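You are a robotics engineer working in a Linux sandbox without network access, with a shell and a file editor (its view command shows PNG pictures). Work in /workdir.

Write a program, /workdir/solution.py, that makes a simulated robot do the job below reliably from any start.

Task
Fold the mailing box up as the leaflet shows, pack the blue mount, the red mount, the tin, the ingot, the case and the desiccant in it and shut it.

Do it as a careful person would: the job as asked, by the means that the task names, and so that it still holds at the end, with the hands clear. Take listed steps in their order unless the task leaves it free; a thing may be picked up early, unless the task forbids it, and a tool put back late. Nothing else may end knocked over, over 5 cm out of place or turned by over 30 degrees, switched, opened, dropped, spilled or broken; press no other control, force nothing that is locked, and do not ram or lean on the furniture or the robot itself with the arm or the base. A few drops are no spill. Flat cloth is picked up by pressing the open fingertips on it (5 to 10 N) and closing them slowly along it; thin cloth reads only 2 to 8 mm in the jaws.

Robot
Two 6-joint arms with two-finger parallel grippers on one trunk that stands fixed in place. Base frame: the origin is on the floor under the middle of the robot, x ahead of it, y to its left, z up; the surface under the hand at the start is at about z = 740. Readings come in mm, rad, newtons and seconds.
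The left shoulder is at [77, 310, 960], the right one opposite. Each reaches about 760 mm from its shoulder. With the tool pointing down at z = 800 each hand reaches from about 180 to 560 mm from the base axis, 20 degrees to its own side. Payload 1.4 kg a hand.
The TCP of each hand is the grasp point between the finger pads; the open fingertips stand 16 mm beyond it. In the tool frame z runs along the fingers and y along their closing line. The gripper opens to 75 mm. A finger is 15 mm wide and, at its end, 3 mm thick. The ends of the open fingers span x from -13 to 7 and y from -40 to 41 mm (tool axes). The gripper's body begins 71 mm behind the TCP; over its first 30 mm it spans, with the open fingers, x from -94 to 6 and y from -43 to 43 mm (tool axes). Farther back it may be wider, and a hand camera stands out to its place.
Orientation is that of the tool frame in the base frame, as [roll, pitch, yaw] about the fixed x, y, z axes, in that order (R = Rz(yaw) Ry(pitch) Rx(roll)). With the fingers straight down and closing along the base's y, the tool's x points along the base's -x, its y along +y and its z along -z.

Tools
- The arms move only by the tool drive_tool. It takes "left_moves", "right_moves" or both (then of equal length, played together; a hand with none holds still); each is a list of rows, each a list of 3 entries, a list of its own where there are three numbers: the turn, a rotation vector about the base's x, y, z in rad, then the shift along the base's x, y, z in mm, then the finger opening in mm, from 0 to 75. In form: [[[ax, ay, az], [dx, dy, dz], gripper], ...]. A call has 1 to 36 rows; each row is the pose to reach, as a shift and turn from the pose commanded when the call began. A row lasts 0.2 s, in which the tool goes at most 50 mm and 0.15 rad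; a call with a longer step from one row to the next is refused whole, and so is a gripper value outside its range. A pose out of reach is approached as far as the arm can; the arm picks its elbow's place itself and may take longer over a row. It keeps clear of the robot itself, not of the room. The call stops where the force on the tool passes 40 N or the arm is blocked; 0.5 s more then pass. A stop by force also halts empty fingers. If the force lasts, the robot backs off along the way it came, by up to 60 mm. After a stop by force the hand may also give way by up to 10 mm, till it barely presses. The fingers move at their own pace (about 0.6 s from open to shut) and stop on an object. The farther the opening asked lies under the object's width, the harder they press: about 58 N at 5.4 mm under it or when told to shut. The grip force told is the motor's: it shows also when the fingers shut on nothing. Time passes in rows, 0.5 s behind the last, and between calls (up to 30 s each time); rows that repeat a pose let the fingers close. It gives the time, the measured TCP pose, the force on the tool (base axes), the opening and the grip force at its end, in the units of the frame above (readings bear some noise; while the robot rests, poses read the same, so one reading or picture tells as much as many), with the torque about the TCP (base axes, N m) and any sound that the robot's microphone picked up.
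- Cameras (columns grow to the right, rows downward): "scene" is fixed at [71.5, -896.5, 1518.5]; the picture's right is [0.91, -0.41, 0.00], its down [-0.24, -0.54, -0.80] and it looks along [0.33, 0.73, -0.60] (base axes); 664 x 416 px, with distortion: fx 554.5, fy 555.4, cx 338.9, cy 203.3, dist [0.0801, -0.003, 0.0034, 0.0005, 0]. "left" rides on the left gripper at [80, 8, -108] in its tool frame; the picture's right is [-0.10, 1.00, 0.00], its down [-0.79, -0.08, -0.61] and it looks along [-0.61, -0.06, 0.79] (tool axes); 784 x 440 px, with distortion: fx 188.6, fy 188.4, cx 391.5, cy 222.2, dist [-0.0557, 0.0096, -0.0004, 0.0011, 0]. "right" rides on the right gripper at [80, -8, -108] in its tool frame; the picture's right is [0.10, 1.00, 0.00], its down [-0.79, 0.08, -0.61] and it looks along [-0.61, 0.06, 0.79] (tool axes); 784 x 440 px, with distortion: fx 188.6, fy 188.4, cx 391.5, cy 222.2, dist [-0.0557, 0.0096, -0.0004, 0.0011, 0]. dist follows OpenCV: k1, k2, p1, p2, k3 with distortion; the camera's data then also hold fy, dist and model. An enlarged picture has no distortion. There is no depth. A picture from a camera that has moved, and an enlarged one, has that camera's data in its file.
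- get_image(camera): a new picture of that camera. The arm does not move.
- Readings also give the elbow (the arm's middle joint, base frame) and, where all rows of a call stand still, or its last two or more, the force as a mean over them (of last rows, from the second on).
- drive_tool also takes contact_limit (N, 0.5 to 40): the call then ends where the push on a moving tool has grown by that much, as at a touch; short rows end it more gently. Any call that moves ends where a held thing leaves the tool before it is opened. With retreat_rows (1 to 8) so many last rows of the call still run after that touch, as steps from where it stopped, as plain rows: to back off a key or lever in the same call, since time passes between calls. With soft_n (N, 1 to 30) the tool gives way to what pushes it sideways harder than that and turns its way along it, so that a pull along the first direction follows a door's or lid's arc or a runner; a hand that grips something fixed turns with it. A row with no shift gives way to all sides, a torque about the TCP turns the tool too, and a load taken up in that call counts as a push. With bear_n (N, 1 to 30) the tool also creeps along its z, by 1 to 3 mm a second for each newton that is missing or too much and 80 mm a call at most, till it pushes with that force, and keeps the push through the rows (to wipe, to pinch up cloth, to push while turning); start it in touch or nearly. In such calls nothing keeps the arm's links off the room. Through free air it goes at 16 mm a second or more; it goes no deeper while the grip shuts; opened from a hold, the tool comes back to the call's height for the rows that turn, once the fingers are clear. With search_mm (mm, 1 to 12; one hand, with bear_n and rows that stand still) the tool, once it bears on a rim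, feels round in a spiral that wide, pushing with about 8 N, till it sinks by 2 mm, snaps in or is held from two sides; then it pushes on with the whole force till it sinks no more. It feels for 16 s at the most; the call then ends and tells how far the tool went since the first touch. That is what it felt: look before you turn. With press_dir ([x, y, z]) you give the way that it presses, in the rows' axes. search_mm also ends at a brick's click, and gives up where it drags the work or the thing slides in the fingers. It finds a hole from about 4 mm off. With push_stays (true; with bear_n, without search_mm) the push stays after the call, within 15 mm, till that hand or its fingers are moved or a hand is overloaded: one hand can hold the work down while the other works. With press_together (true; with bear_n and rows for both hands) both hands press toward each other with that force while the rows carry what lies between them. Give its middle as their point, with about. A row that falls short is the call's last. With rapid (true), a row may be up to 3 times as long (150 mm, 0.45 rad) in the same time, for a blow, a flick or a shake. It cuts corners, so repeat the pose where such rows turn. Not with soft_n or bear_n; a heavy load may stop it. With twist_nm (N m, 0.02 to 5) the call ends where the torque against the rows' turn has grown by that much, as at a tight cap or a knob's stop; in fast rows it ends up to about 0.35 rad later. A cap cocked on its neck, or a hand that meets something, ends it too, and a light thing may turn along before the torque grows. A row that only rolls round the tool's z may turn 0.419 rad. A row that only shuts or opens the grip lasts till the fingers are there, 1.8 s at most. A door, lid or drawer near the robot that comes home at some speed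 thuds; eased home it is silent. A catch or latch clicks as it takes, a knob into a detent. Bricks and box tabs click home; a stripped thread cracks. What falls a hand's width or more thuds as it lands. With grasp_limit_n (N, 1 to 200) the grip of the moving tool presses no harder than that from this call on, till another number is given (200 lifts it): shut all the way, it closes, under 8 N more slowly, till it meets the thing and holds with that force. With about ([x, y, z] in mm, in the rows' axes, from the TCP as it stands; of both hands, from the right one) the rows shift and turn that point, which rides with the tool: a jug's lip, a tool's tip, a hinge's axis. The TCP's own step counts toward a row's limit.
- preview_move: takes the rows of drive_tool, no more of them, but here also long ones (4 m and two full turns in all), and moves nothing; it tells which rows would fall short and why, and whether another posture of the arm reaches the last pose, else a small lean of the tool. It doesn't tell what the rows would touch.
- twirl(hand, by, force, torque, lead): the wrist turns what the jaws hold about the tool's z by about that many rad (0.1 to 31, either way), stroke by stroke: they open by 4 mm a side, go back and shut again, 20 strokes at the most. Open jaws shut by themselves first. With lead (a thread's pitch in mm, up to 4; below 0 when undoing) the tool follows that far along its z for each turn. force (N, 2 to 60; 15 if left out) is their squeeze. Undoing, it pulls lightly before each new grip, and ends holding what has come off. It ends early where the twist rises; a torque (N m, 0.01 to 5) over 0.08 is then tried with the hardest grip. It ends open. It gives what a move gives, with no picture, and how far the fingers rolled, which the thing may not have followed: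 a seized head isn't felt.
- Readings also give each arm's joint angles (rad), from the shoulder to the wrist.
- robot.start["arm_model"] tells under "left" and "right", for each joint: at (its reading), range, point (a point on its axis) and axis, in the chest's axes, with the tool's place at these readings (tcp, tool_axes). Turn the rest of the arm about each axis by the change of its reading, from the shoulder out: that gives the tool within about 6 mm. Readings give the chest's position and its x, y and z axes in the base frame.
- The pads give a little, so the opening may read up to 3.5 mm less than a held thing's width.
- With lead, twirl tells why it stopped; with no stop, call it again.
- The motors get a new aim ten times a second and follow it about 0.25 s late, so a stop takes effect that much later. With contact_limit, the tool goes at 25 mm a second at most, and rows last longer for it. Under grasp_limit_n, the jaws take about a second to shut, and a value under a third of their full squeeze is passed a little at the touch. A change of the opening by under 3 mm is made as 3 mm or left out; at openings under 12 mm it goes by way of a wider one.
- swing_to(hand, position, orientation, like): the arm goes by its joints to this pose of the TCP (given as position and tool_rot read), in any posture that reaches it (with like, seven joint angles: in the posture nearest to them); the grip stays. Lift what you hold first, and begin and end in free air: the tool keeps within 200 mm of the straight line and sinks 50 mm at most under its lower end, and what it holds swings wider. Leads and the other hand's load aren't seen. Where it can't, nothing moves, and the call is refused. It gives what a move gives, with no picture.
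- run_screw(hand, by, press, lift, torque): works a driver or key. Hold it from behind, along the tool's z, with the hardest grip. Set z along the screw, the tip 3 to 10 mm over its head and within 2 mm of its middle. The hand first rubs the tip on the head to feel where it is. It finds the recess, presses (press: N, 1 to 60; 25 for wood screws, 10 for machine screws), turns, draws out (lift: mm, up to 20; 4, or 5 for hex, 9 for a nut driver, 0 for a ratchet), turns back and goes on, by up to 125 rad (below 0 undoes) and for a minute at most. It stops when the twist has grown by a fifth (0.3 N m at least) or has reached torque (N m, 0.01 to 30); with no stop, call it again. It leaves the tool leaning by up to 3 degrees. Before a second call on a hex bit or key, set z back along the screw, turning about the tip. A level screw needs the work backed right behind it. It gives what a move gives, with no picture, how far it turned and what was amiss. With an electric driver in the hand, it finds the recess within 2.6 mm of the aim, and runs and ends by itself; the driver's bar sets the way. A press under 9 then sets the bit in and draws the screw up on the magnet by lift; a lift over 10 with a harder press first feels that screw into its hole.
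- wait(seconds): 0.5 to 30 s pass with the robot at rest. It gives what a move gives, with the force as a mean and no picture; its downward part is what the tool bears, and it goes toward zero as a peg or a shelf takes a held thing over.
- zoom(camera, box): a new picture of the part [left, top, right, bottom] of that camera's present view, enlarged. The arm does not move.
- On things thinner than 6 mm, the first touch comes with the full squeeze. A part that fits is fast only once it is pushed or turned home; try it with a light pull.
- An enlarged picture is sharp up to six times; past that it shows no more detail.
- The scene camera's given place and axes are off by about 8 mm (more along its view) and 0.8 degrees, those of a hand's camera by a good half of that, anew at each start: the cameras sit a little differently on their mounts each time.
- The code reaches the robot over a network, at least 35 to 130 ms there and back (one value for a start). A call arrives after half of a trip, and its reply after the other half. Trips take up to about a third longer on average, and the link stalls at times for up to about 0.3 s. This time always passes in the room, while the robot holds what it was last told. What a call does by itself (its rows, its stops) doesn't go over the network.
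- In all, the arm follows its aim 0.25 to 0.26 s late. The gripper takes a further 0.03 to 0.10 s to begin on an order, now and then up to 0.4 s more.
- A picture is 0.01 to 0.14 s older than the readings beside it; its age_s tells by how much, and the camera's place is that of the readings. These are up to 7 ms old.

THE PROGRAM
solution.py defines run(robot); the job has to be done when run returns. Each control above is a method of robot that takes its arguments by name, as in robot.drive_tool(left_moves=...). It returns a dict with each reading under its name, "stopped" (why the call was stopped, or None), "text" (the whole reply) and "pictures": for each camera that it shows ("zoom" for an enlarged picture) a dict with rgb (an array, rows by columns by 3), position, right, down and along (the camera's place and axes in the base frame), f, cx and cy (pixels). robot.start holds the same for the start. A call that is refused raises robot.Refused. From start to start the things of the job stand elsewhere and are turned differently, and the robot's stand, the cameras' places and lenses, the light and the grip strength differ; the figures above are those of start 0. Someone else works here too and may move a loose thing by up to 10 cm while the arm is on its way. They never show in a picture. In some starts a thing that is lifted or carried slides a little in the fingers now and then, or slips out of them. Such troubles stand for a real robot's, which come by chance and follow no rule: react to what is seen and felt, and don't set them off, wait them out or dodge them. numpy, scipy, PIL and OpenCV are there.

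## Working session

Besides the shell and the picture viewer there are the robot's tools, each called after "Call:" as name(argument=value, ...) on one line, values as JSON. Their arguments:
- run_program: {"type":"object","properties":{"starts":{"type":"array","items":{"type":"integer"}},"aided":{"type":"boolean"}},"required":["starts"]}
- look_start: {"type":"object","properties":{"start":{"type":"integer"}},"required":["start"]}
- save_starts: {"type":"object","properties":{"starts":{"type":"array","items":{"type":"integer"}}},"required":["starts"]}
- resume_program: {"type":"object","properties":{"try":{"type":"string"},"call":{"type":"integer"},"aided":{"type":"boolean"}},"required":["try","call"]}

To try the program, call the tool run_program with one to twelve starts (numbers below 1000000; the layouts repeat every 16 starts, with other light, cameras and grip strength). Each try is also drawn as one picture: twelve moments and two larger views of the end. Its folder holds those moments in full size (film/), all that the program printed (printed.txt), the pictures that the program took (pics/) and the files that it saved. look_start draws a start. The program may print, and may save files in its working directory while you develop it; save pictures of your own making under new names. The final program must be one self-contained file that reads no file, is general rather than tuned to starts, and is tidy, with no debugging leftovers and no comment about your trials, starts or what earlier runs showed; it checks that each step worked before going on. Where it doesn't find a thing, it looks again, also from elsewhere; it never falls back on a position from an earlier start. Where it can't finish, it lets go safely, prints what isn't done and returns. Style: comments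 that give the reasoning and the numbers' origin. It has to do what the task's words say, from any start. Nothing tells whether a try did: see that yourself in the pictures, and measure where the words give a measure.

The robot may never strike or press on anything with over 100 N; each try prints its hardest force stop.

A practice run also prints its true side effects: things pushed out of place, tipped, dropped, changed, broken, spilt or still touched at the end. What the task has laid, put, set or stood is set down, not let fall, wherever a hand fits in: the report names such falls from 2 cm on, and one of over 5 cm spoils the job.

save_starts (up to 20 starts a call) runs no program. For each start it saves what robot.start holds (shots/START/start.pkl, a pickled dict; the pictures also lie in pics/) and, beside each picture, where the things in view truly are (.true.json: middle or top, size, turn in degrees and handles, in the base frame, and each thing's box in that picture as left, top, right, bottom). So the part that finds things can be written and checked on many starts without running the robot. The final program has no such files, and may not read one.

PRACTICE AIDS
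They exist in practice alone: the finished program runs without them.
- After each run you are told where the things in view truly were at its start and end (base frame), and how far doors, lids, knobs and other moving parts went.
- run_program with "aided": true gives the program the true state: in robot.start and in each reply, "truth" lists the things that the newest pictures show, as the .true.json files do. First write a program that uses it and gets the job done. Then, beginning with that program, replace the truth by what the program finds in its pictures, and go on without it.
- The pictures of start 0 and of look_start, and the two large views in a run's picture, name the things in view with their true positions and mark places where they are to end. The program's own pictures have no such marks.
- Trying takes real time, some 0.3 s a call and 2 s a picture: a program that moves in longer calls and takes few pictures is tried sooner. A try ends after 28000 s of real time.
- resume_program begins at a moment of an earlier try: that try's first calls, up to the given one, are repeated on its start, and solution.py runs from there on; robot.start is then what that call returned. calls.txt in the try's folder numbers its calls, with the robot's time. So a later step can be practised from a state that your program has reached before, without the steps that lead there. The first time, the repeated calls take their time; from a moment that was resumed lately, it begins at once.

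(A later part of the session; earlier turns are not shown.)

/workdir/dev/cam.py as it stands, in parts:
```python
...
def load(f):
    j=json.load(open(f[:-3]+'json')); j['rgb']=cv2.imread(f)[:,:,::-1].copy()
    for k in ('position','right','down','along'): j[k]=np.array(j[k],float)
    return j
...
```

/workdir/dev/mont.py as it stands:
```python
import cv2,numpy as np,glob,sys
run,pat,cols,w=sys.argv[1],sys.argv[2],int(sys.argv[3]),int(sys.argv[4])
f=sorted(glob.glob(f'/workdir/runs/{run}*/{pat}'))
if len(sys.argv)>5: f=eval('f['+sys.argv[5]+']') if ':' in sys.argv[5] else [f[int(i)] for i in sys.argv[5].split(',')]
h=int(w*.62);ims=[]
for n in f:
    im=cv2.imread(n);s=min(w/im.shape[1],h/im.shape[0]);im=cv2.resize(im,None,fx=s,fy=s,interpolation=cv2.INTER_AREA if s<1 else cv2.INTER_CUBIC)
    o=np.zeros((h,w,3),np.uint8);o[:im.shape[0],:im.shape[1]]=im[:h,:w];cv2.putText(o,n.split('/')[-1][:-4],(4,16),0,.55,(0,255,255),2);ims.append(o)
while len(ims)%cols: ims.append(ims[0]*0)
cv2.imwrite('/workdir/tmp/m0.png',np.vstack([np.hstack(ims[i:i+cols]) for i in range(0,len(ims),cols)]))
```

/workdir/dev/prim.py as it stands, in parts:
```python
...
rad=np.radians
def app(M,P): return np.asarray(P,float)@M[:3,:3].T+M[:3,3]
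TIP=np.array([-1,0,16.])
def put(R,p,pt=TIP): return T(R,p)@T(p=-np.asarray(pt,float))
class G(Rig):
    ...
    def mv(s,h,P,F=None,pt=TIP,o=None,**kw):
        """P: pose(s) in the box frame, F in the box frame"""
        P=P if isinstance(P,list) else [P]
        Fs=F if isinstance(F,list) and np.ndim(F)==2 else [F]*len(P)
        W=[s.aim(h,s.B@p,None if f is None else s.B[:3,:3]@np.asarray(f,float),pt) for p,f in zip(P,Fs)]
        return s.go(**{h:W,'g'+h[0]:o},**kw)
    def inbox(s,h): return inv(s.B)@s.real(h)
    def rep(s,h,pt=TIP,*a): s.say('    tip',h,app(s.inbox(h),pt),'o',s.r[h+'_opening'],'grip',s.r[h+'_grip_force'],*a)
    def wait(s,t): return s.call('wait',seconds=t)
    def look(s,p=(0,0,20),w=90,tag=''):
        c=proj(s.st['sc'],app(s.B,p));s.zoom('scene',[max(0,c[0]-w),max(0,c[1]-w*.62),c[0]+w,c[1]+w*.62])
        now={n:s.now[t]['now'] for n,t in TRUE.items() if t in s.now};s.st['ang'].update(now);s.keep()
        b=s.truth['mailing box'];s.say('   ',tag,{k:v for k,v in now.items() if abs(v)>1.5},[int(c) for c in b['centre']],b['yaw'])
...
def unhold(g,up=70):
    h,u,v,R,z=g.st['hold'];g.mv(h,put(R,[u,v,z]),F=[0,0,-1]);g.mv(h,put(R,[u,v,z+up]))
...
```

View /workdir/tmp/m0.png

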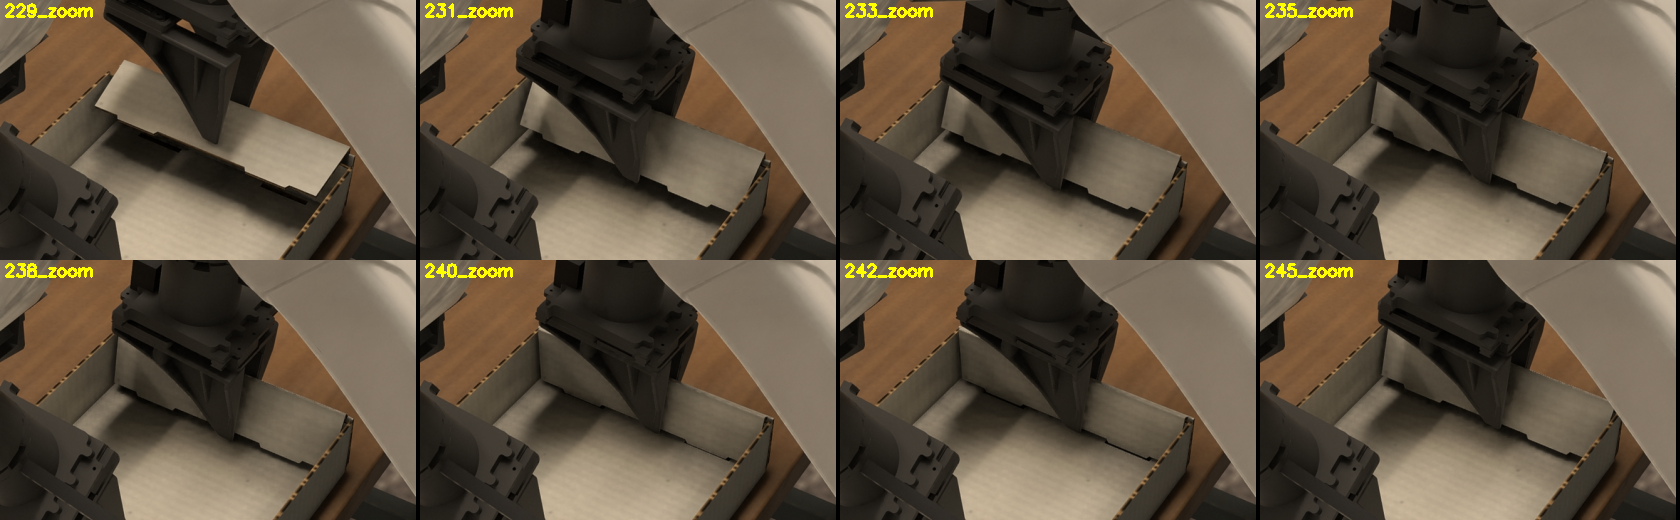

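```bash
cd /workdir; cat > dev/exp.py <<'E'
from steps import *
def run(robot):
    g=G(robot,('041',167))
    try: main(g)
    except Short: pass
    finally: g.end()
def main(g):
    h='right';L=lambda tag:g.look((0,-90,50),70,tag)
    S=rod([0,1,0],rad(-8));lead=lambda o:TIP+[0,o/2,0]
    def P(v,z,l,o): return put(S@ori(180,l,-90),[0,v,z],lead(o))
    g.mv(h,[P(-215,90,30,4),P(-205,25,30,4)],o=4)
    W=((-160,28,30,4,1,0),(-135,55,25,20,2,0),(-105,76,15,36,3,0),(-92,83,8,36,3,0))
    g.mv(h,[P(*w[:4]) for w in W],F=[[0,*w[4:]] for w in W],o=[w[3] for w in W],pt=lead(36),mm=10,rad=.05);g.rep(h,lead(36));L('up')
    for ph,F in ((10,8),(20,12),(40,9),(65,8),(88,8)):
        c,s=np.cos(rad(ph)),np.sin(rad(ph));o=36
        g.mv(h,P(-86.6+36*s-4*c,49.6+36*c+1.5*s,5,o),F=[0,F*c,-F*s],pt=lead(o),mm=6,hold=2);g.rep(h,lead(o));L((ph,F))
E
```

```text
(no output)
```

Call:
resume_program(try="041_start7", call=167, aided=true)

```text
start 7: the program ran to its end; ended at 328 s after 13 calls; force stops 0; side effects: rt box is still touched; rt box inner is still touched; picture: runs/043_start7/film.png
truly, at the start (base frame, mm): mailing box middle [468.0, 92.0, 741.0], turned -3.0 degrees; blue mount middle [373.0, -186.0, 749.0], turned -61.0 degrees; mailing box inside top [468.0, 94.0, 743.0], turned -3.0 degrees; red mount middle [502.0, -272.0, 749.0], turned -158.0 degrees; tin middle [481.0, -377.0, 750.0], turned 49.0 degrees; ingot middle [696.0, -197.0, 748.0], turned -62.0 degrees; case middle [607.0, -236.0, 749.0], turned 175.0 degrees; desiccant middle [401.0, -302.0, 751.0], turned 25.0 degrees; mailing box left front ear middle [342.0, -14.0, 741.0], turned to -0.0 degrees (shut 90.0, open 0.0); mailing box left side middle [348.0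, 99.0, 741.0], turned to 0.0 degrees (shut 90.0, open 0.0); mailing box left back ear middle [354.0, 209.0, 741.0], turned to 0.0 degrees (shut 90.0, open 0.0); mailing box front wall middle [463.0, -18.0, 741.0], turned to -0.0 degrees (shut 90.0, open 0.0); mailing box wall top middle [461.0, -45.0, 741.0], turned to -0.0 degrees (shut 90.0, open 0.0); mailing box inner wall middle [460.0, -72.0, 741.0], turned to 0.0 degrees (shut 90.0, open 0.0); mailing box back wall middle [474.0, 203.0, 741.0], turned to -0.0 degrees (shut 90.0, open 0.0); mailing box left lid wing middle [369.0, 317.0, 741.0], turned to 0.0 degrees (shut 90.0, open 0.0)
truly, at the end (base frame, mm): mailing box middle [402.0, 139.0, 741.0], turned 1.0 degrees; blue mount middle [373.0, -186.0, 749.0], turned -61.0 degrees; mailing box inside top [402.0, 141.0, 743.0], turned 1.0 degrees; red mount middle [502.0, -272.0, 749.0], turned -158.0 degrees; tin middle [481.0, -377.0, 750.0], turned 49.0 degrees; ingot middle [696.0, -197.0, 748.0], turned -62.0 degrees; case middle [607.0, -236.0, 749.0], turned 175.0 degrees; desiccant middle [401.0, -302.0, 751.0], turned 25.0 degrees; mailing box wall top middle [403.0, 34.0, 790.0], turned to 10.4 degrees (shut 90.0, open 0.0); mailing box front wall middle [403.0, 43.0, 764.0], turned to 68.1 degrees (shut 90.0, open 0.0); mailing box inner wall middle [403.0, 29.0, 816.0], turned to 1.9 degrees (shut 90.0, open 0.0); mailing box back wall middle [401.0, 250.0, 741.0], turned to 0.1 degrees (shut 90.0, open 0.0); mailing box left front ear middle [333.0, 53.0, 768.0], turned to 86.0 degrees (shut 90.0, open 0.0); mailing box right front ear middle [473.0, 54.0, 769.0], turned to 85.9 degrees (shut 90.0, open 0.0); mailing box right back ear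 middle [504.0, 250.0, 765.0], turned to -9.9 degrees (shut 90.0, open 0.0); mailing box right side middle [501.0, 140.0, 765.0], turned to 83.8 degrees (shut 90.0, open 0.0)
truly, parts that move: mailing box left front ear turns from 90 (shut) to 0 (open) degrees: -0 at the start, -0 to 98.3 on the way, 86 at the end; mailing box left side turns from 90 (shut) to 0 (open) degrees: 0 at the start, 0 to 91.3 on the way, 85.9 at the end; mailing box left back ear turns from 90 (shut) to 0 (open) degrees: 0 at the start, -7.2 to 0 on the way, -7.1 at the end; mailing box front wall turns from 90 (shut) to 0 (open) degrees: -0 at the start, -0.3 to 91 on the way, 68.1 at the end; mailing box wall top turns from 90 (shut) to 0 (open) degrees: -0 at the start, -0.1 to 19.7 on the way, 10.4 at the end; mailing box inner wall turns from 90 (shut) to 0 (open) degrees: 0 at the start, 0 to 11.2 on the way, 1.9 at the end; mailing box back wall turns from 90 (shut) to 0 (open) degrees: -0 at the start, -2.1 to 0.2 on the way, 0.1 at the end; mailing box left lid wing turns from 90 (shut) to 0 (open) degrees: 0 at the start, 0 to 0 on the way, 0 at the end
```

```bash
cd /workdir; cat runs/043_start7/log.txt | cut -c1-250; python3 dev/mont.py 043 'pics/*zoom.png' 3 420 -6:
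```

```text
[168] go r at[403.3 -78.7 783.4] err[ 1.4 -3.1  4.3] [ 0.4 -0.3  0.2] F[0.8, -0.7, 2.5] o4.1 
[169] go r at[401.2  34.7 841.1] err[ -0.4 -12.4  -5.8] [-2.3  0.4 -0.3] F[-1.4, -3.2, -1.8] o36.4 
[169]     tip right [  1.9 -84.8  83.8] o 36.4 grip 0.1
[170]     up {'near front ear': 89.1, 'near back ear': -7.1, 'far side': 84.4, 'far front ear': 89.0, 'far back ear': -9.9, 'front wall': 86.1, 'wall top': 5.5, 'inner wall': 4.7} [402, 139, 741] 1.0
[171] go r at[400.5  54.3 843.5] err[ -0.8 -31.3 -12.1] [-6.2  1.5 -0.6] F[-1.5, -6.9, -1.4] o36.0 
[171]     tip right [  1.7 -65.4  85.9] o 36.0 grip 0.1
[172]     (10, 8) {'near front ear': 98.3, 'near back ear': -7.1, 'far side': 84.2, 'far front ear': 97.3, 'far back ear': -9.9, 'front wall': 91.0, 'wall top': 13.7, 'inner wall': 11.2} [402, 139, 741] 1.0
[173] go r at[398.6  91.5 849. ] err[  0.5 -17.6  -3.2] [-3.7  0.  -0.7] F[-1.7, -4.6, 1.2] o36.7 
[173]     tip right [  0.5 -27.5  93. ] o 36.7 grip 1.7
[174]     (20, 12) {'near front ear': 94.4, 'near back ear': -7.1, 'far side': 83.8, 'far front ear': 94.1, 'far back ear': -9.9, 'front wall': 90.8, 'wall top': 19.7, 'inner wall': 7.3} [402, 139, 741] 1.0
[175] go r at[398.6  86.  840.6] err[ 4.1 -2.7 12.7] [ 0.3 -0.8 -0.2] F[0.5, -0.9, 3.1] o36.6 
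[175]     tip right [  0.6 -33.5  83.7] o 36.6 grip 0.6
[176]     (40, 9) {'near front ear': 92.5, 'near back ear': -7.1, 'far side': 83.8, 'far front ear': 92.3, 'far back ear': -9.9, 'front wall': 90.7, 'wall top': 17.6, 'inner wall': 6.2} [402, 139, 741] 1.0
[177] go r at[393.1  67.6 812.5] err[ 3.1 -4.8  9.8] [-0.2 -0.5 -0.2] F[-0.2, -2.4, 1.7] o36.6 
[177]     tip right [ -5.2 -53.2  53.6] o 36.6 grip 1.0
[178]     (65, 8) {'near front ear': 88.2, 'near back ear': -7.1, 'far side': 83.8, 'far front ear': 88.1, 'far back ear': -9.9, 'front wall': 81.2, 'wall top': 9.8} [402, 139, 741] 1.0
[179] go r at[386.6  52.8 784.3] err[ 0.7 -0.8  3.1] [ 0.1 -0.  -0.2] F[-1.5, -3.1, 0.7] o36.6 
[179]     tip right [-12.1 -69.2  24.2] o 36.6 grip 0.8
[180]     (88, 8) {'near front ear': 86.0, 'near back ear': -7.1, 'far side': 83.8, 'far front ear': 85.9, 'far back ear': -9.9, 'front wall': 68.1, 'wall top': 10.4, 'inner wall': 1.9} [402, 139, 741] 1.0
```

View /workdir/tmp/m0.png

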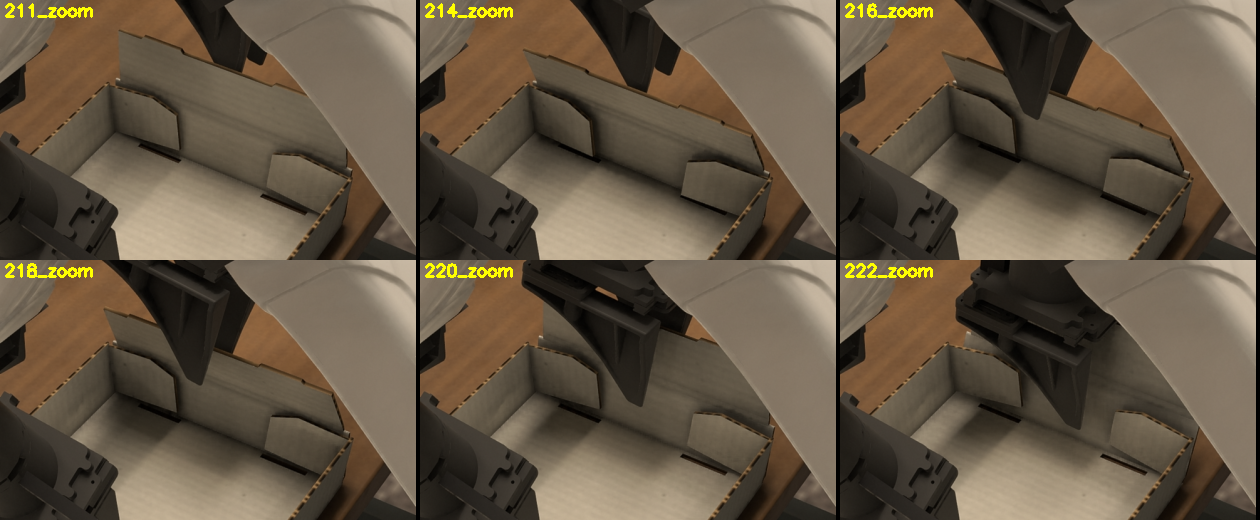

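```bash
cd /workdir; cat > dev/exp.py <<'E'
from steps import *
def run(robot):
    g=G(robot,('043',168))
    try: main(g)
    except Short: pass
    finally: g.end()
def main(g):
    h='right';L=lambda tag:g.look((0,-90,50),70,tag)
    S=rod([0,1,0],rad(-8));lead=lambda o:TIP+[0,o/2,0]
    def P(v,z,l,o): return put(S@ori(180,l,-90),[0,v,z],lead(o))
    W=((-160,28,30,4,1,0),(-135,50,25,20,2,0),(-105,68,15,36,3,0),(-92,73,8,36,3,0))
    g.mv(h,[P(*w[:4]) for w in W],F=[[0,*w[4:]] for w in W],o=[w[3] for w in W],pt=lead(36),mm=10,rad=.05);g.rep(h,lead(36));L('up')
    for ph,F,r in ((15,6,26),(30,7,27),(50,7,28),(70,7,30),(90,7,33)):
        c,s=np.cos(rad(ph)),np.sin(rad(ph));o=36
        g.mv(h,P(-86.6+r*s-4*c,49.6+r*c+1.5*s,5,o),F=[0,F*c,-F*s],pt=lead(o),mm=6,hold=2);g.rep(h,lead(o));L((ph,F))
E
```

```text
(no output)
```

Call:
resume_program(try="043_start7", call=168, aided=true)

```text
start 7: the program ran to its end; ended at 326 s after 12 calls; force stops 0; side effects: rt box is still touched; rt box inner is still touched; picture: runs/044_start7/film.png
truly, at the start (base frame, mm): mailing box middle [468.0, 92.0, 741.0], turned -3.0 degrees; blue mount middle [373.0, -186.0, 749.0], turned -61.0 degrees; mailing box inside top [468.0, 94.0, 743.0], turned -3.0 degrees; red mount middle [502.0, -272.0, 749.0], turned -158.0 degrees; tin middle [481.0, -377.0, 750.0], turned 49.0 degrees; ingot middle [696.0, -197.0, 748.0], turned -62.0 degrees; case middle [607.0, -236.0, 749.0], turned 175.0 degrees; desiccant middle [401.0, -302.0, 751.0], turned 25.0 degrees; mailing box left front ear middle [342.0, -14.0, 741.0], turned to -0.0 degrees (shut 90.0, open 0.0); mailing box left side middle [348.0, 99.0, 741.0], turned to 0.0 degrees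 (shut 90.0, open 0.0); mailing box left back ear middle [354.0, 209.0, 741.0], turned to 0.0 degrees (shut 90.0, open 0.0); mailing box front wall middle [463.0, -18.0, 741.0], turned to -0.0 degrees (shut 90.0, open 0.0); mailing box wall top middle [461.0, -45.0, 741.0], turned to -0.0 degrees (shut 90.0, open 0.0); mailing box inner wall middle [460.0, -72.0, 741.0], turned to 0.0 degrees (shut 90.0, open 0.0); mailing box back wall middle [474.0, 203.0, 741.0], turned to -0.0 degrees (shut 90.0, open 0.0); mailing box left lid wing middle [369.0, 317.0, 741.0], turned to 0.0 degrees (shut 90.0, open 0.0)
truly, at the end (base frame, mm): mailing box middle [402.0, 139.0, 741.0], turned 1.0 degrees; blue mount middle [373.0, -186.0, 749.0], turned -61.0 degrees; mailing box inside top [402.0, 141.0, 743.0], turned 1.0 degrees; red mount middle [502.0, -272.0, 749.0], turned -158.0 degrees; tin middle [481.0, -377.0, 750.0], turned 49.0 degrees; ingot middle [696.0, -197.0, 748.0], turned -62.0 degrees; case middle [607.0, -236.0, 749.0], turned 175.0 degrees; desiccant middle [401.0, -302.0, 751.0], turned 25.0 degrees; mailing box wall top middle [402.0, 57.0, 791.0], turned to 64.6 degrees (shut 90.0, open 0.0); mailing box inner wall middle [402.0, 83.0, 797.0], turned to 12.0 degrees (shut 90.0, open 0.0); mailing box front wall middle [402.0, 53.0, 766.0], turned to 91.1 degrees (shut 90.0, open 0.0); mailing box back wall middle [401.0, 250.0, 741.0], turned to 0.1 degrees (shut 90.0, open 0.0); mailing box left front ear middle [332.0, 60.0, 768.0], turned to 98.9 degrees (shut 90.0, open 0.0); mailing box right front ear middle [472.0, 61.0, 768.0], turned to 98.9 degrees (shut 90.0, open 0.0); mailing box right back ear middle [504.0, 250.0, 765.0], turned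 to -9.9 degrees (shut 90.0, open 0.0); mailing box right side middle [501.0, 140.0, 766.0], turned to 84.3 degrees (shut 90.0, open 0.0)
truly, parts that move: mailing box left front ear turns from 90 (shut) to 0 (open) degrees: -0 at the start, -0 to 105.2 on the way, 98.9 at the end; mailing box left side turns from 90 (shut) to 0 (open) degrees: 0 at the start, 0 to 85.9 on the way, 85.9 at the end; mailing box left back ear turns from 90 (shut) to 0 (open) degrees: 0 at the start, -7.1 to 0 on the way, -7.1 at the end; mailing box front wall turns from 90 (shut) to 0 (open) degrees: -0 at the start, -0 to 91.6 on the way, 91.1 at the end; mailing box wall top turns from 90 (shut) to 0 (open) degrees: -0 at the start, -0 to 64.6 on the way, 64.6 at the end; mailing box inner wall turns from 90 (shut) to 0 (open) degrees: 0 at the start, 0 to 12 on the way, 12 at the end; mailing box back wall turns from 90 (shut) to 0 (open) degrees: -0 at the start, -0 to 0.1 on the way, 0.1 at the end; mailing box left lid wing turns from 90 (shut) to 0 (open) degrees: 0 at the start, 0 to 0 on the way, 0 at the end
```

```bash
cd /workdir; cat runs/044_start7/log.txt | cut -c1-250; python3 dev/mont.py 044 'pics/*zoom.png' 3 420 -6:
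```

```text
[169] go r at[402.2  33.4 832.5] err[  0.5 -14.   -4.5] [-2.2  0.1 -0.2] F[-4.4, -4.9, -1.0] o36.0 
[169]     tip right [  2.9 -86.2  75.3] o 36.0 grip 0.2
[170]     up {'near front ear': 88.9, 'far side': 84.4, 'far front ear': 88.9, 'far back ear': -9.9, 'front wall': 85.4, 'wall top': 5.9, 'inner wall': 4.8} [402, 139, 741] 1.0
[171] go r at[401.9  45.2 834. ] err[  1.3 -27.3  -5.9] [-5.2  1.1 -0.7] F[-1.8, -7.3, 0.1] o35.7 
[171]     tip right [  3.1 -75.   75.7] o 35.7 grip 0.2
[172]     (15, 6) {'near front ear': 91.4, 'far side': 84.4, 'far front ear': 91.3, 'far back ear': -9.9, 'front wall': 90.6, 'wall top': 9.7, 'inner wall': 7.0} [402, 139, 741] 1.0
[173] go r at[401.1  49.  833.1] err[  3.3 -28.7   1.8] [-5.1  0.2 -1. ] F[-3.2, -7.5, 2.3] o35.7 
[173]     tip right [  2.6 -71.4  74.6] o 35.7 grip 0.0
[174]     (30, 7) {'near front ear': 101.2, 'far side': 84.1, 'far front ear': 100.2, 'far back ear': -9.9, 'front wall': 91.3, 'wall top': 13.0, 'inner wall': 9.7} [402, 139, 741] 1.0
[175] go r at[400.6  53.  831.4] err[  6.6 -19.2  16. ] [-2.7 -0.7 -0.7] F[-0.7, -7.1, 5.1] o35.9 
[175]     tip right [  2.3 -67.6  72.6] o 35.9 grip 0.1
[176]     (50, 7) {'near front ear': 105.2, 'far side': 83.9, 'far front ear': 103.5, 'far back ear': -9.9, 'front wall': 91.6, 'wall top': 19.1, 'inner wall': 11.8} [402, 139, 741] 1.0
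[177] go r at[400.7  59.6 825.2] err[10.3 -3.4 26.1] [ 1.2 -1.9 -0.1] F[-0.8, -4.3, 6.6] o36.0 
[177]     tip right [  2.4 -61.1  66.4] o 36.0 grip 0.0
[178]     (70, 7) {'near front ear': 105.0, 'far side': 83.7, 'far front ear': 103.5, 'far back ear': -9.9, 'front wall': 91.6, 'wall top': 37.7, 'inner wall': 11.9} [402, 139, 741] 1.0
[179] go r at[400.5  64.7 813.6] err[13.3 13.5 30.2] [ 4.7 -2.7 -0.3] F[0.5, -0.6, 7.7] o36.2 
[179]     tip right [  2.6 -56.2  54.8] o 36.2 grip 0.5
[180]     (90, 7) {'near front ear': 98.9, 'far side': 84.3, 'far front ear': 98.9, 'far back ear': -9.9, 'front wall': 91.1, 'wall top': 64.6, 'inner wall': 12.0} [402, 139, 741] 1.0
```

View /workdir/tmp/m0.png

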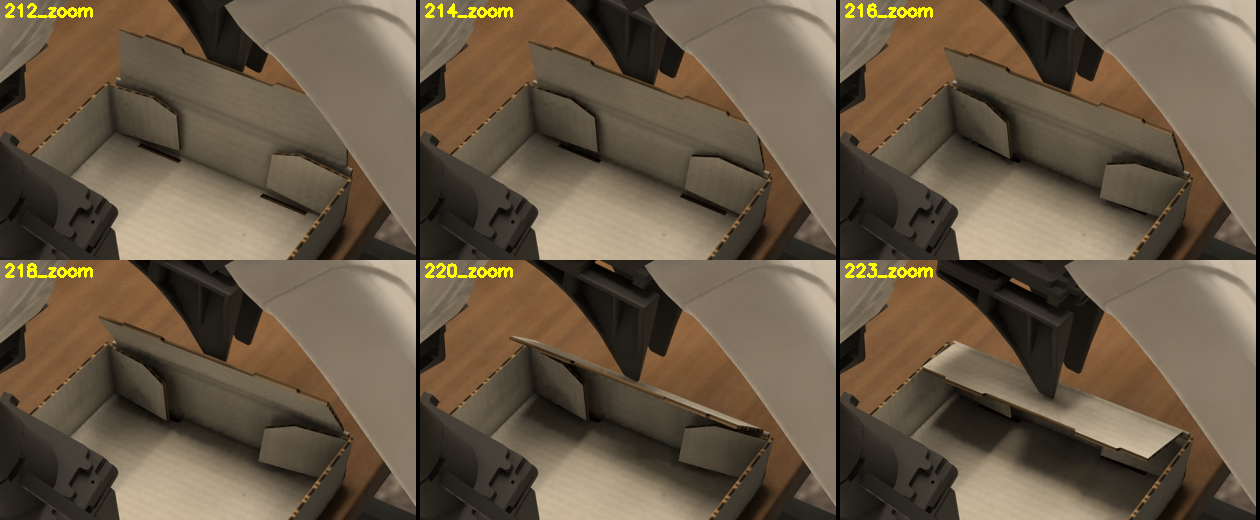

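```bash
cd /workdir; cat > dev/exp.py <<'E'
from steps import *
def run(robot):
    g=G(robot,('044',180))
    try: main(g)
    except Short: pass
    finally: g.end()
def main(g):
    h='right';L=lambda tag:g.look((0,-90,40),70,tag)
    S=rod([0,1,0],rad(-8));lead=lambda o:TIP+[0,o/2,0]
    def P(v,z,l,o): return put(S@ori(180,l,-90),[0,v,z],lead(o))
    for v,z,o,fv,fz in ((-55,50,38,-2.5,-7),(-54,45,38,-2,-11),(-55,38,35,-1,-14),(-58,28,31,0,-14),(-62,18,27,0,-10)):
        g.mv(h,P(v,z,0,o),F=[0,fv,fz],pt=lead(o),o=[o],mm=6,rad=.05,hold=2);g.rep(h,lead(o),app(g.inbox(h),lead(-o)));L((v,z,o))
        if app(g.inbox(h),lead(o))[2]<15: break
    g.mv(h,put(S@ori(180),[0,-83,6]),o=[8],F=[0,0,-6],mm=3,hold=3);g.rep(h);L('shut')
    g.go(gr=0,hold=3);g.rep(h);L('shut')
    g.go(gr=25,hold=3);L('open')
E
```

```text
(no output)
```

Call:
resume_program(try="044_start7", call=180, aided=true)

```text
start 7: the program ran to its end; ended at 343 s after 14 calls; force stops 0; side effects: rt box is still touched; picture: runs/045_start7/film.png
truly, at the start (base frame, mm): mailing box middle [468.0, 92.0, 741.0], turned -3.0 degrees; blue mount middle [373.0, -186.0, 749.0], turned -61.0 degrees; mailing box inside top [468.0, 94.0, 743.0], turned -3.0 degrees; red mount middle [502.0, -272.0, 749.0], turned -158.0 degrees; tin middle [481.0, -377.0, 750.0], turned 49.0 degrees; ingot middle [696.0, -197.0, 748.0], turned -62.0 degrees; case middle [607.0, -236.0, 749.0], turned 175.0 degrees; desiccant middle [401.0, -302.0, 751.0], turned 25.0 degrees; mailing box left front ear middle [342.0, -14.0, 741.0], turned to -0.0 degrees (shut 90.0, open 0.0); mailing box left side middle [348.0, 99.0, 741.0], turned to 0.0 degrees (shut 90.0, open 0.0); mailing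 box left back ear middle [354.0, 209.0, 741.0], turned to 0.0 degrees (shut 90.0, open 0.0); mailing box front wall middle [463.0, -18.0, 741.0], turned to -0.0 degrees (shut 90.0, open 0.0); mailing box wall top middle [461.0, -45.0, 741.0], turned to -0.0 degrees (shut 90.0, open 0.0); mailing box inner wall middle [460.0, -72.0, 741.0], turned to 0.0 degrees (shut 90.0, open 0.0); mailing box back wall middle [474.0, 203.0, 741.0], turned to -0.0 degrees (shut 90.0, open 0.0); mailing box left lid wing middle [369.0, 317.0, 741.0], turned to 0.0 degrees (shut 90.0, open 0.0)
truly, at the end (base frame, mm): mailing box middle [402.0, 139.0, 741.0], turned 0.0 degrees; blue mount middle [373.0, -186.0, 749.0], turned -61.0 degrees; mailing box inside top [402.0, 141.0, 743.0], turned 0.0 degrees; red mount middle [502.0, -272.0, 749.0], turned -158.0 degrees; tin middle [481.0, -377.0, 750.0], turned 49.0 degrees; ingot middle [696.0, -197.0, 748.0], turned -62.0 degrees; case middle [607.0, -236.0, 749.0], turned 175.0 degrees; desiccant middle [401.0, -302.0, 751.0], turned 25.0 degrees; mailing box front wall middle [402.0, 52.0, 766.0], turned to 89.7 degrees (shut 90.0, open 0.0); mailing box inner wall middle [402.0, 59.0, 768.0], turned to 104.8 degrees (shut 90.0, open 0.0); mailing box wall top middle [402.0, 55.0, 790.0], turned to 74.0 degrees (shut 90.0, open 0.0); mailing box back wall middle [401.0, 250.0, 741.0], turned to 0.2 degrees (shut 90.0, open 0.0); mailing box left front ear middle [334.0, 55.0, 766.0], turned to 89.6 degrees (shut 90.0, open 0.0); mailing box right front ear middle [470.0, 56.0, 766.0], turned to 89.6 degrees (shut 90.0, open 0.0); mailing box right back ear middle [502.0, 250.0, 765.0], turned to -9.8 degrees (shut 90.0, open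 0.0); mailing box right side middle [499.0, 140.0, 766.0], turned to 88.9 degrees (shut 90.0, open 0.0)
truly, parts that move: mailing box left front ear turns from 90 (shut) to 0 (open) degrees: -0 at the start, -0 to 105.2 on the way, 89.6 at the end; mailing box left side turns from 90 (shut) to 0 (open) degrees: 0 at the start, 0 to 85.9 on the way, 85.9 at the end; mailing box left back ear turns from 90 (shut) to 0 (open) degrees: 0 at the start, -7.1 to 0 on the way, -7.1 at the end; mailing box front wall turns from 90 (shut) to 0 (open) degrees: -0 at the start, -0 to 91.6 on the way, 89.7 at the end; mailing box wall top turns from 90 (shut) to 0 (open) degrees: -0 at the start, -0 to 96.9 on the way, 74 at the end; mailing box inner wall turns from 90 (shut) to 0 (open) degrees: 0 at the start, 0 to 108.1 on the way, 104.8 at the end; mailing box back wall turns from 90 (shut) to 0 (open) degrees: -0 at the start, -0 to 0.2 on the way, 0.2 at the end; mailing box left lid wing turns from 90 (shut) to 0 (open) degrees: 0 at the start, 0 to 0 on the way, 0 at the end
```

```bash
cd /workdir; cat runs/045_start7/log.txt | cut -c1-250; python3 dev/mont.py 045 'pics/*zoom.png' 4 420 -8:
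```

```text
[181] go r at[400.6  58.2 809.5] err[14.5 23.  26.5] [ 6.6 -3.4 -0.2] F[-2.7, -1.1, 6.0] o36.4 
[181]     tip right [  3.  -63.1  48.7] o 36.4 grip 0.6 [   2.9 -101.1   49.2]
[182]     (-55, 50, 38) {'near front ear': 89.0, 'far side': 87.9, 'far front ear': 89.0, 'far back ear': -9.9, 'front wall': 83.1, 'wall top': 85.9, 'inner wall': 11.6} [402, 139, 741] 1.0
[183] go r at[399.8  59.2 804.9] err[19.3 27.8 40.3] [ 7.5 -4.2 -0.4] F[0.2, -0.5, 11.0] o36.4 
[183]     tip right [  2.3 -62.3  44. ] o 36.4 grip 0.6 [   2.  -100.2   44.8]
[184]     (-54, 45, 38) {'near front ear': 89.2, 'far side': 89.9, 'far front ear': 89.2, 'far back ear': -9.9, 'front wall': 83.2, 'wall top': 93.5, 'inner wall': 12.6} [402, 139, 741] 1.0
[185] go r at[399.6  60.4 800.6] err[23.2 27.7 52.5] [ 7.7 -4.8 -0.4] F[0.7, 1.4, 13.5] o36.4 
[185]     tip right [  2.1 -62.6  39.8] o 36.4 grip 0.4 [  1.9 -97.6  40.4]
[186]     (-55, 38, 35) {'near front ear': 89.3, 'far side': 89.9, 'far front ear': 89.3, 'far back ear': -9.9, 'front wall': 84.3, 'wall top': 88.1, 'inner wall': 29.3} [402, 139, 741] 1.0
[187] go r at[392.9  65.8 761.3] err[16.1 26.9 22.4] [ 6.9 -3.4 -0.6] F[1.3, 1.8, 4.6] o30.8 
[187]     tip right [ -4.7 -59.3   0.9] o 30.8 grip 1.3 [ -4.9 -90.3   1. ]
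[188]     (-58, 28, 31) {'near front ear': 89.5, 'far side': 90.0, 'far front ear': 89.5, 'far back ear': -9.8, 'front wall': 88.7, 'wall top': 96.9, 'inner wall': 61.7} [402, 139, 741] 1.0
[189] go r at[394.7  60.4 761.3] err[ 5.7 12.5 15.7] [ 3.  -1.2 -0.1] F[2.1, 2.9, 3.8] o9.0 
[189]     tip right [ -3.1 -80.1   1. ] o 9.0 grip 19.1
[190]     shut {'near front ear': 89.6, 'far side': 88.9, 'far front ear': 89.6, 'far back ear': -9.8, 'front wall': 89.9, 'wall top': 72.0, 'inner wall': 108.1} [402, 139, 741] 1.0
[191] go r at[394.7  60.3 761.3] err[ 5.7 12.4 15.7] [ 3.  -1.2 -0.1] F[1.8, 2.3, 4.8] o9.0 
[191]     tip right [ -3.1 -80.2   1. ] o 9.0 grip 18.9
[192]     shut {'near front ear': 89.6, 'far side': 88.9, 'far front ear': 89.6, 'far back ear': -9.8, 'front wall': 89.9, 'wall top': 72.2, 'inner wall': 108.0} [402, 139, 741] 0.0
[193] go r at[394.   55.9 761.1] err[ 5.   8.  15.5] [ 2.3 -1.1  0.1] F[1.5, 1.0, 4.0] o25.0 
[194]     open {'near front ear': 89.6, 'far side': 88.9, 'far front ear': 89.6, 'far back ear': -9.8, 'front wall': 89.7, 'wall top': 74.0, 'inner wall': 104.8} [402, 139, 741] 0.0
```

View /workdir/tmp/m0.png

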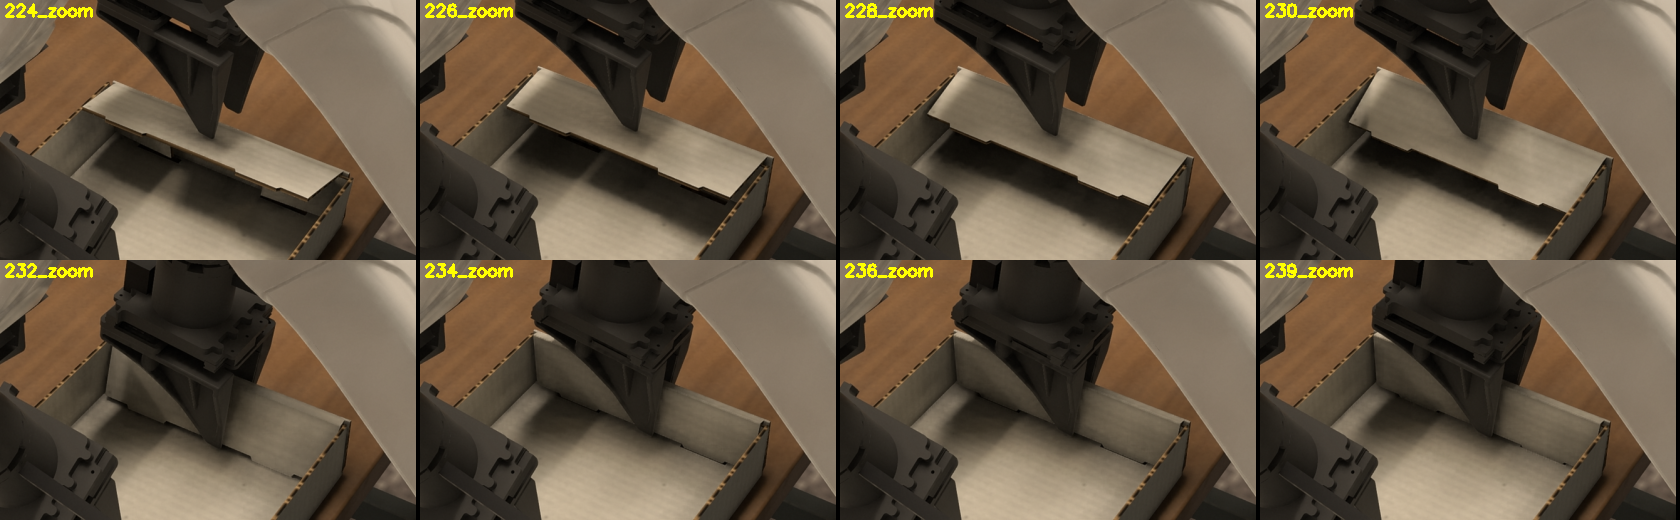

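```bash
cd /workdir; python3 - <<'E'
import pickle
H=pickle.load(open('/workdir/runs/045_start7/hist.pkl','rb'))
for h in H:
    if h[0] in (189,): print(h[3]['text']);print([k for k in h[3]])
    if 'click' in h[3]['text'] or 'sound' in h[3]['text']: print(h[0],'SOUND')
print([t for t in H[-1][3]['truth'] if 'inner' in t['name'] or 'top' in t['name']])
E
cat > dev/exp.py <<'E'
from steps import *
def run(robot):
    g=G(robot,('045',194))
    try: main(g)
    except Short: pass
    finally: g.end()
def main(g):
    h='right';L=lambda tag:g.look((0,-90,40),70,tag)
    S=rod([0,1,0],rad(-8))
    g.mv(h,put(S@ori(180),[0,-83,70]));g.mv(h,put(S@ori(180),[0,-82,65]),o=0,hold=2);L('clear')
    for F in (3,10,20,30):
        r=g.mv(h,put(S@ori(180),[0,-82,52]),F=[0,0,-F],mm=8,hold=2);g.rep(h);L(F)
    g.mv(h,put(S@ori(180),[0,-82,52]),F=[0,0,-2]);g.mv(h,put(S@ori(180),[0,-82,90]));L('off')
E
```

```text
t: 335.1
left_position: [402.6, 199.5, 754.2]
left_tool_rot: [-2.576, 0.002, 3.061]
left_contact_force: [0.8, -0.2, 18.1]
left_mean force: [0.97, 0.32, 18.05]
left_torque: [-0.04, 0.07, -0.02]
left_opening: 0.0
left_grip_force: 40.3
left_joint angles: [0.038, 0.813, 0.0, 1.752, 0.6, 1.007, -0.049]
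left_elbow: [272.2, 292.2, 1141.0]
right_position: [394.7, 60.4, 761.3]
right_tool_rot: [3.136, 0.157, -3.089]
right_contact_force: [2.1, 2.9, 3.8]
right_mean force: [2.19, 2.6, 4.76]
right_torque: [-0.1, 0.22, 0.08]
right_opening: 9.0
right_grip_force: 19.1
right_joint angles: [0.798, 1.094, 0.0, 1.019, 0.909, 1.674, 0.738]
right_elbow: [237.9, -118.0, 1081.0]
right joints allow a turn about the tool's z of: [1.222, -2.793]
chest position: [-0.4, -0.2, 959.9]
chest axes: [[1.0, 0.0, 0.0003], [0.0, 1.0, 0.0001], [-0.0003, -0.0001, 1.0]]
['stopped', 'text', 't', 'left_position', 'left_tool_rot', 'left_contact_force', 'left_mean force', 'left_torque', 'left_opening', 'left_grip_force', 'left_joint angles', 'left_elbow', 'right_position', 'right_tool_rot', 'right_contact_force', 'right_mean force', 'right_torque', 'right_opening', 'right_grip_force', 'right_joint angles', 'right_elbow', "right joints allow a turn about the tool's z of", 'chest position', 'chest axes', 'truth']
[{'name': 'mailing box inner wall', 'centre': [402.0, 59.0, 768.0], 'handles': [[402.0, 60.0, 752.0]], 'moves': 'turns', 'axis': [-1.0, -0.01, 0.0], 'pivot': [402.0, 59.0, 791.0], 'now': 104.8, 'shut_open': [90.0, 0.0]}, {'name': 'mailing box wall top', 'centre': [402.0, 55.0, 790.0], 'moves': 'turns', 'axis': [-1.0, -0.01, 0.0], 'pivot': [402.0, 52.0, 789.0], 'now': 74.0, 'shut_open': [90.0, 0.0]}]
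```

Call:
resume_program(try="045_start7", call=194, aided=true)

```text
start 7: the program ran to its end; ended at 356 s after 14 calls; force stops 0; side effects: rt box is still touched; picture: runs/046_start7/film.png
truly, at the start (base frame, mm): mailing box middle [468.0, 92.0, 741.0], turned -3.0 degrees; blue mount middle [373.0, -186.0, 749.0], turned -61.0 degrees; mailing box inside top [468.0, 94.0, 743.0], turned -3.0 degrees; red mount middle [502.0, -272.0, 749.0], turned -158.0 degrees; tin middle [481.0, -377.0, 750.0], turned 49.0 degrees; ingot middle [696.0, -197.0, 748.0], turned -62.0 degrees; case middle [607.0, -236.0, 749.0], turned 175.0 degrees; desiccant middle [401.0, -302.0, 751.0], turned 25.0 degrees; mailing box left front ear middle [342.0, -14.0, 741.0], turned to -0.0 degrees (shut 90.0, open 0.0); mailing box left side middle [348.0, 99.0, 741.0], turned to 0.0 degrees (shut 90.0, open 0.0); mailing box left back ear middle [354.0, 209.0, 741.0], turned to 0.0 degrees (shut 90.0, open 0.0); mailing box front wall middle [463.0, -18.0, 741.0], turned to -0.0 degrees (shut 90.0, open 0.0); mailing box wall top middle [461.0, -45.0, 741.0], turned to -0.0 degrees (shut 90.0, open 0.0); mailing box inner wall middle [460.0, -72.0, 741.0], turned to 0.0 degrees (shut 90.0, open 0.0); mailing box back wall middle [474.0, 203.0, 741.0], turned to -0.0 degrees (shut 90.0, open 0.0); mailing box left lid wing middle [369.0, 317.0, 741.0], turned to 0.0 degrees (shut 90.0, open 0.0)
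truly, at the end (base frame, mm): mailing box middle [402.0, 139.0, 741.0], turned 0.0 degrees; blue mount middle [373.0, -186.0, 749.0], turned -61.0 degrees; mailing box inside top [402.0, 141.0, 743.0], turned 0.0 degrees; red mount middle [502.0, -272.0, 749.0], turned -158.0 degrees; tin middle [481.0, -377.0, 750.0], turned 49.0 degrees; ingot middle [696.0, -197.0, 748.0], turned -62.0 degrees; case middle [607.0, -236.0, 749.0], turned 175.0 degrees; desiccant middle [401.0, -302.0, 751.0], turned 25.0 degrees; mailing box wall top middle [402.0, 55.0, 790.0], turned to 75.7 degrees (shut 90.0, open 0.0); mailing box back wall middle [401.0, 250.0, 742.0], turned to 0.2 degrees (shut 90.0, open 0.0); mailing box inner wall middle [402.0, 59.0, 768.0], turned to 103.2 degrees (shut 90.0, open 0.0); mailing box front wall middle [402.0, 52.0, 766.0], turned to 89.6 degrees (shut 90.0, open 0.0); mailing box left front ear middle [334.0, 55.0, 766.0], turned to 89.6 degrees (shut 90.0, open 0.0); mailing box right front ear middle [470.0, 56.0, 766.0], turned to 89.6 degrees (shut 90.0, open 0.0); mailing box right back ear middle [502.0, 250.0, 765.0], turned to -9.8 degrees (shut 90.0, open 0.0); mailing box right side middle [499.0, 140.0, 766.0], turned to 88.8 degrees (shut 90.0, open 0.0)
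truly, parts that move: mailing box left front ear turns from 90 (shut) to 0 (open) degrees: -0 at the start, -0 to 98.9 on the way, 89.6 at the end; mailing box left side turns from 90 (shut) to 0 (open) degrees: 0 at the start, 0 to 0 on the way, 0 at the end; mailing box left back ear turns from 90 (shut) to 0 (open) degrees: 0 at the start, 0 to 0 on the way, 0 at the end; mailing box front wall turns from 90 (shut) to 0 (open) degrees: -0 at the start, -0 to 91.1 on the way, 89.6 at the end; mailing box wall top turns from 90 (shut) to 0 (open) degrees: -0 at the start, -0 to 96.9 on the way, 75.7 at the end; mailing box inner wall turns from 90 (shut) to 0 (open) degrees: 0 at the start, 0 to 108.1 on the way, 103.2 at the end; mailing box back wall turns from 90 (shut) to 0 (open) degrees: -0 at the start, -0 to 0.3 on the way, 0.2 at the end; mailing box left lid wing turns from 90 (shut) to 0 (open) degrees: 0 at the start, 0 to 0 on the way, 0 at the end
```

```bash
cd /workdir; cat runs/046_start7/log.txt | cut -c1-250; python3 dev/mont.py 046 'pics/*zoom.png' 3 560 -6:
```

```text
[195] go r at[395.9  57.4 827.9] err[-1.8  0.6 -2.8] [ 0.3  0.5 -0.1] F[-10.2, -10.8, -1.4] o25.0 
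[196] go r at[397.9  59.1 828.2] err[0.2 1.2 2.6] [ 0.3 -0.  -0. ] F[10.4, 9.6, 0.4] o0.0 
[197]     clear {'near front ear': 89.6, 'far side': 88.8, 'far front ear': 89.6, 'far back ear': -9.8, 'front wall': 89.6, 'wall top': 75.2, 'inner wall': 103.7} [402, 139, 741] 0.0
[198] go r at[395.1  54.6 807.6] err[0.9 0.6 5.6] [ 0.4 -0.2 -0.1] F[-0.7, -0.4, 1.0] o0.0 
[198]     tip right [ -2.9 -85.6  47.1] o 0.0 grip 41.2
[199]     3 {'near front ear': 89.6, 'far side': 88.8, 'far front ear': 89.6, 'far back ear': -9.8, 'front wall': 89.6, 'wall top': 75.3, 'inner wall': 103.6} [402, 139, 741] 0.0
[200] go r at[386.7  45.6 781.1] err[1.4 1.8 3.3] [0.7 0.  0. ] F[-1.1, 0.5, 1.0] o0.0 
[200]     tip right [-11.9 -95.2  20.8] o 0.0 grip 41.5
[201]     10 {'near front ear': 89.6, 'far side': 88.8, 'far front ear': 89.6, 'far back ear': -9.8, 'front wall': 89.6, 'wall top': 75.4, 'inner wall': 103.5} [402, 139, 741] 0.0
[202] go r at[376.7  33.7 758. ] err[ 5.6  6.1 12.9] [ 1.7 -1.  -0.1] F[2.5, 2.2, 4.1] o0.0 
[202]     tip right [ -22.6 -107.8   -2. ] o 0.0 grip 41.4
[203]     20 {'near front ear': 89.6, 'far side': 88.8, 'far front ear': 89.6, 'far back ear': -9.8, 'front wall': 89.6, 'wall top': 75.5, 'inner wall': 103.4} [402, 139, 741] 0.0
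[204] go r at[375.7  33.2 756.7] err[20.5 23.5 42.1] [ 5.7 -4.3 -0.1] F[4.7, 4.8, 12.8] o0.0 
[204]     tip right [ -23.6 -108.3   -3.3] o 0.0 grip 41.9
[205]     30 {'near front ear': 89.6, 'far side': 88.8, 'far front ear': 89.6, 'far back ear': -9.8, 'front wall': 89.6, 'wall top': 75.6, 'inner wall': 103.3} [402, 139, 741] 0.0
[206] go r at[393.8  52.5 800. ] err[-1.6 -2.9 -5.5] [-0.7  0.5 -0.2] F[-5.9, -7.8, -1.4] o0.0 
[207] go r at[397.5  54.8 845.3] err[-0.2 -2.7 -5.4] [-0.4  0.3 -0.1] F[-2.6, -2.3, -3.7] o0.0 
[208]     off {'near front ear': 89.6, 'far side': 88.8, 'far front ear': 89.6, 'far back ear': -9.8, 'front wall': 89.6, 'wall top': 75.7, 'inner wall': 103.2} [402, 139, 741] 0.0
```

View /workdir/tmp/m0.png

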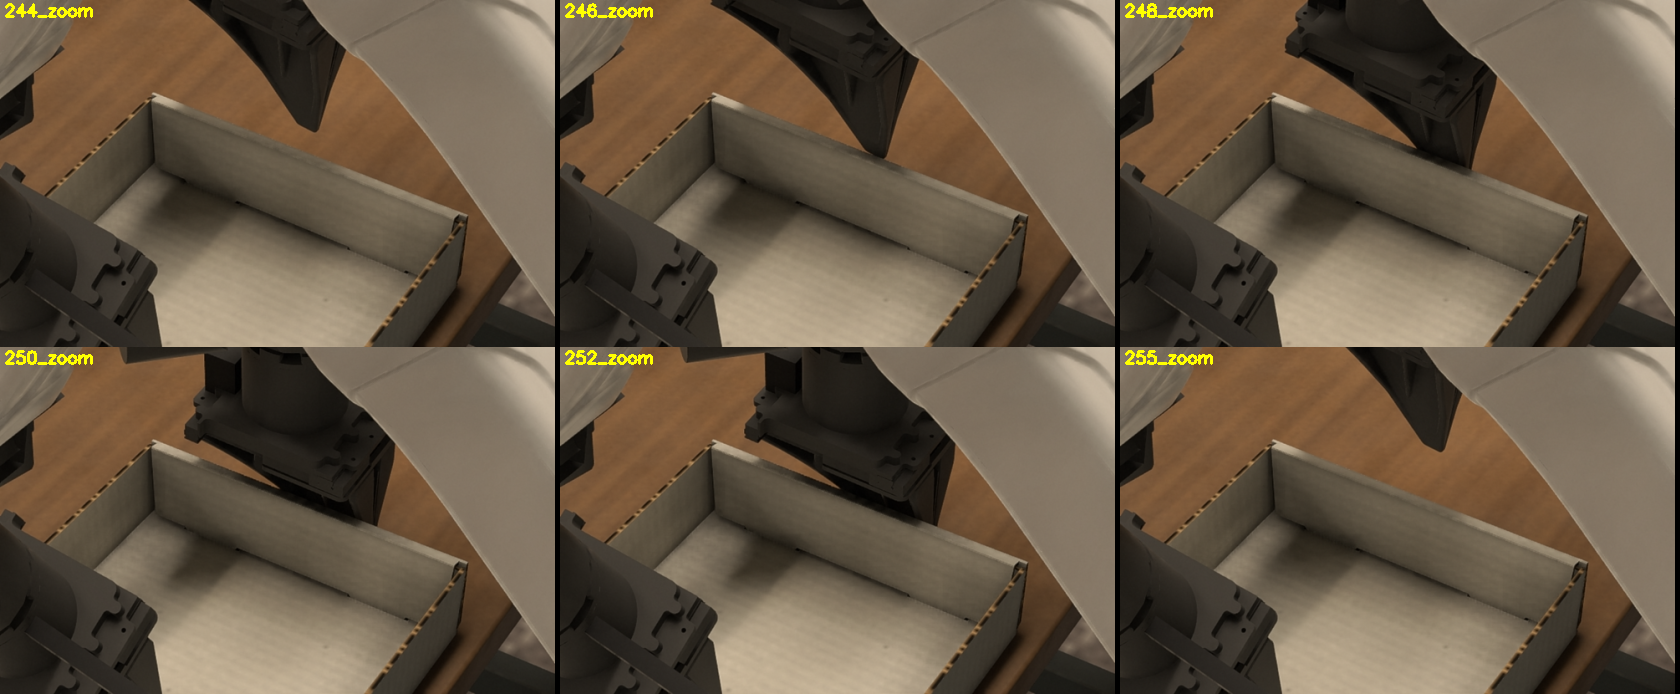

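```bash
cd /workdir; cat > dev/exp.py <<'E'
from steps import *
def run(robot):
    g=G(robot,('046',208))
    try: main(g)
    except Short: pass
    finally: g.end()
def main(g):
    h='right';L=lambda tag:g.look((0,-90,40),70,tag)
    unhold(g,120);R=ori(270,8,-130)
    g.mv(h,put(R,[0,-83,80]),o=50);g.mv(h,put(R,[0,-82,60]));g.rep(h)
    for F in (3,10,20,30):
        r=g.mv(h,put(R,[0,-82,52]),F=[0,0,-F],mm=8,hold=2);g.rep(h);L(F)
    g.mv(h,put(R,[0,-82,52]),F=[0,0,-2]);g.mv(h,put(R,[0,-82,90]));L('off');g.wait(20);L('later')
E
```

```text
(no output)
```

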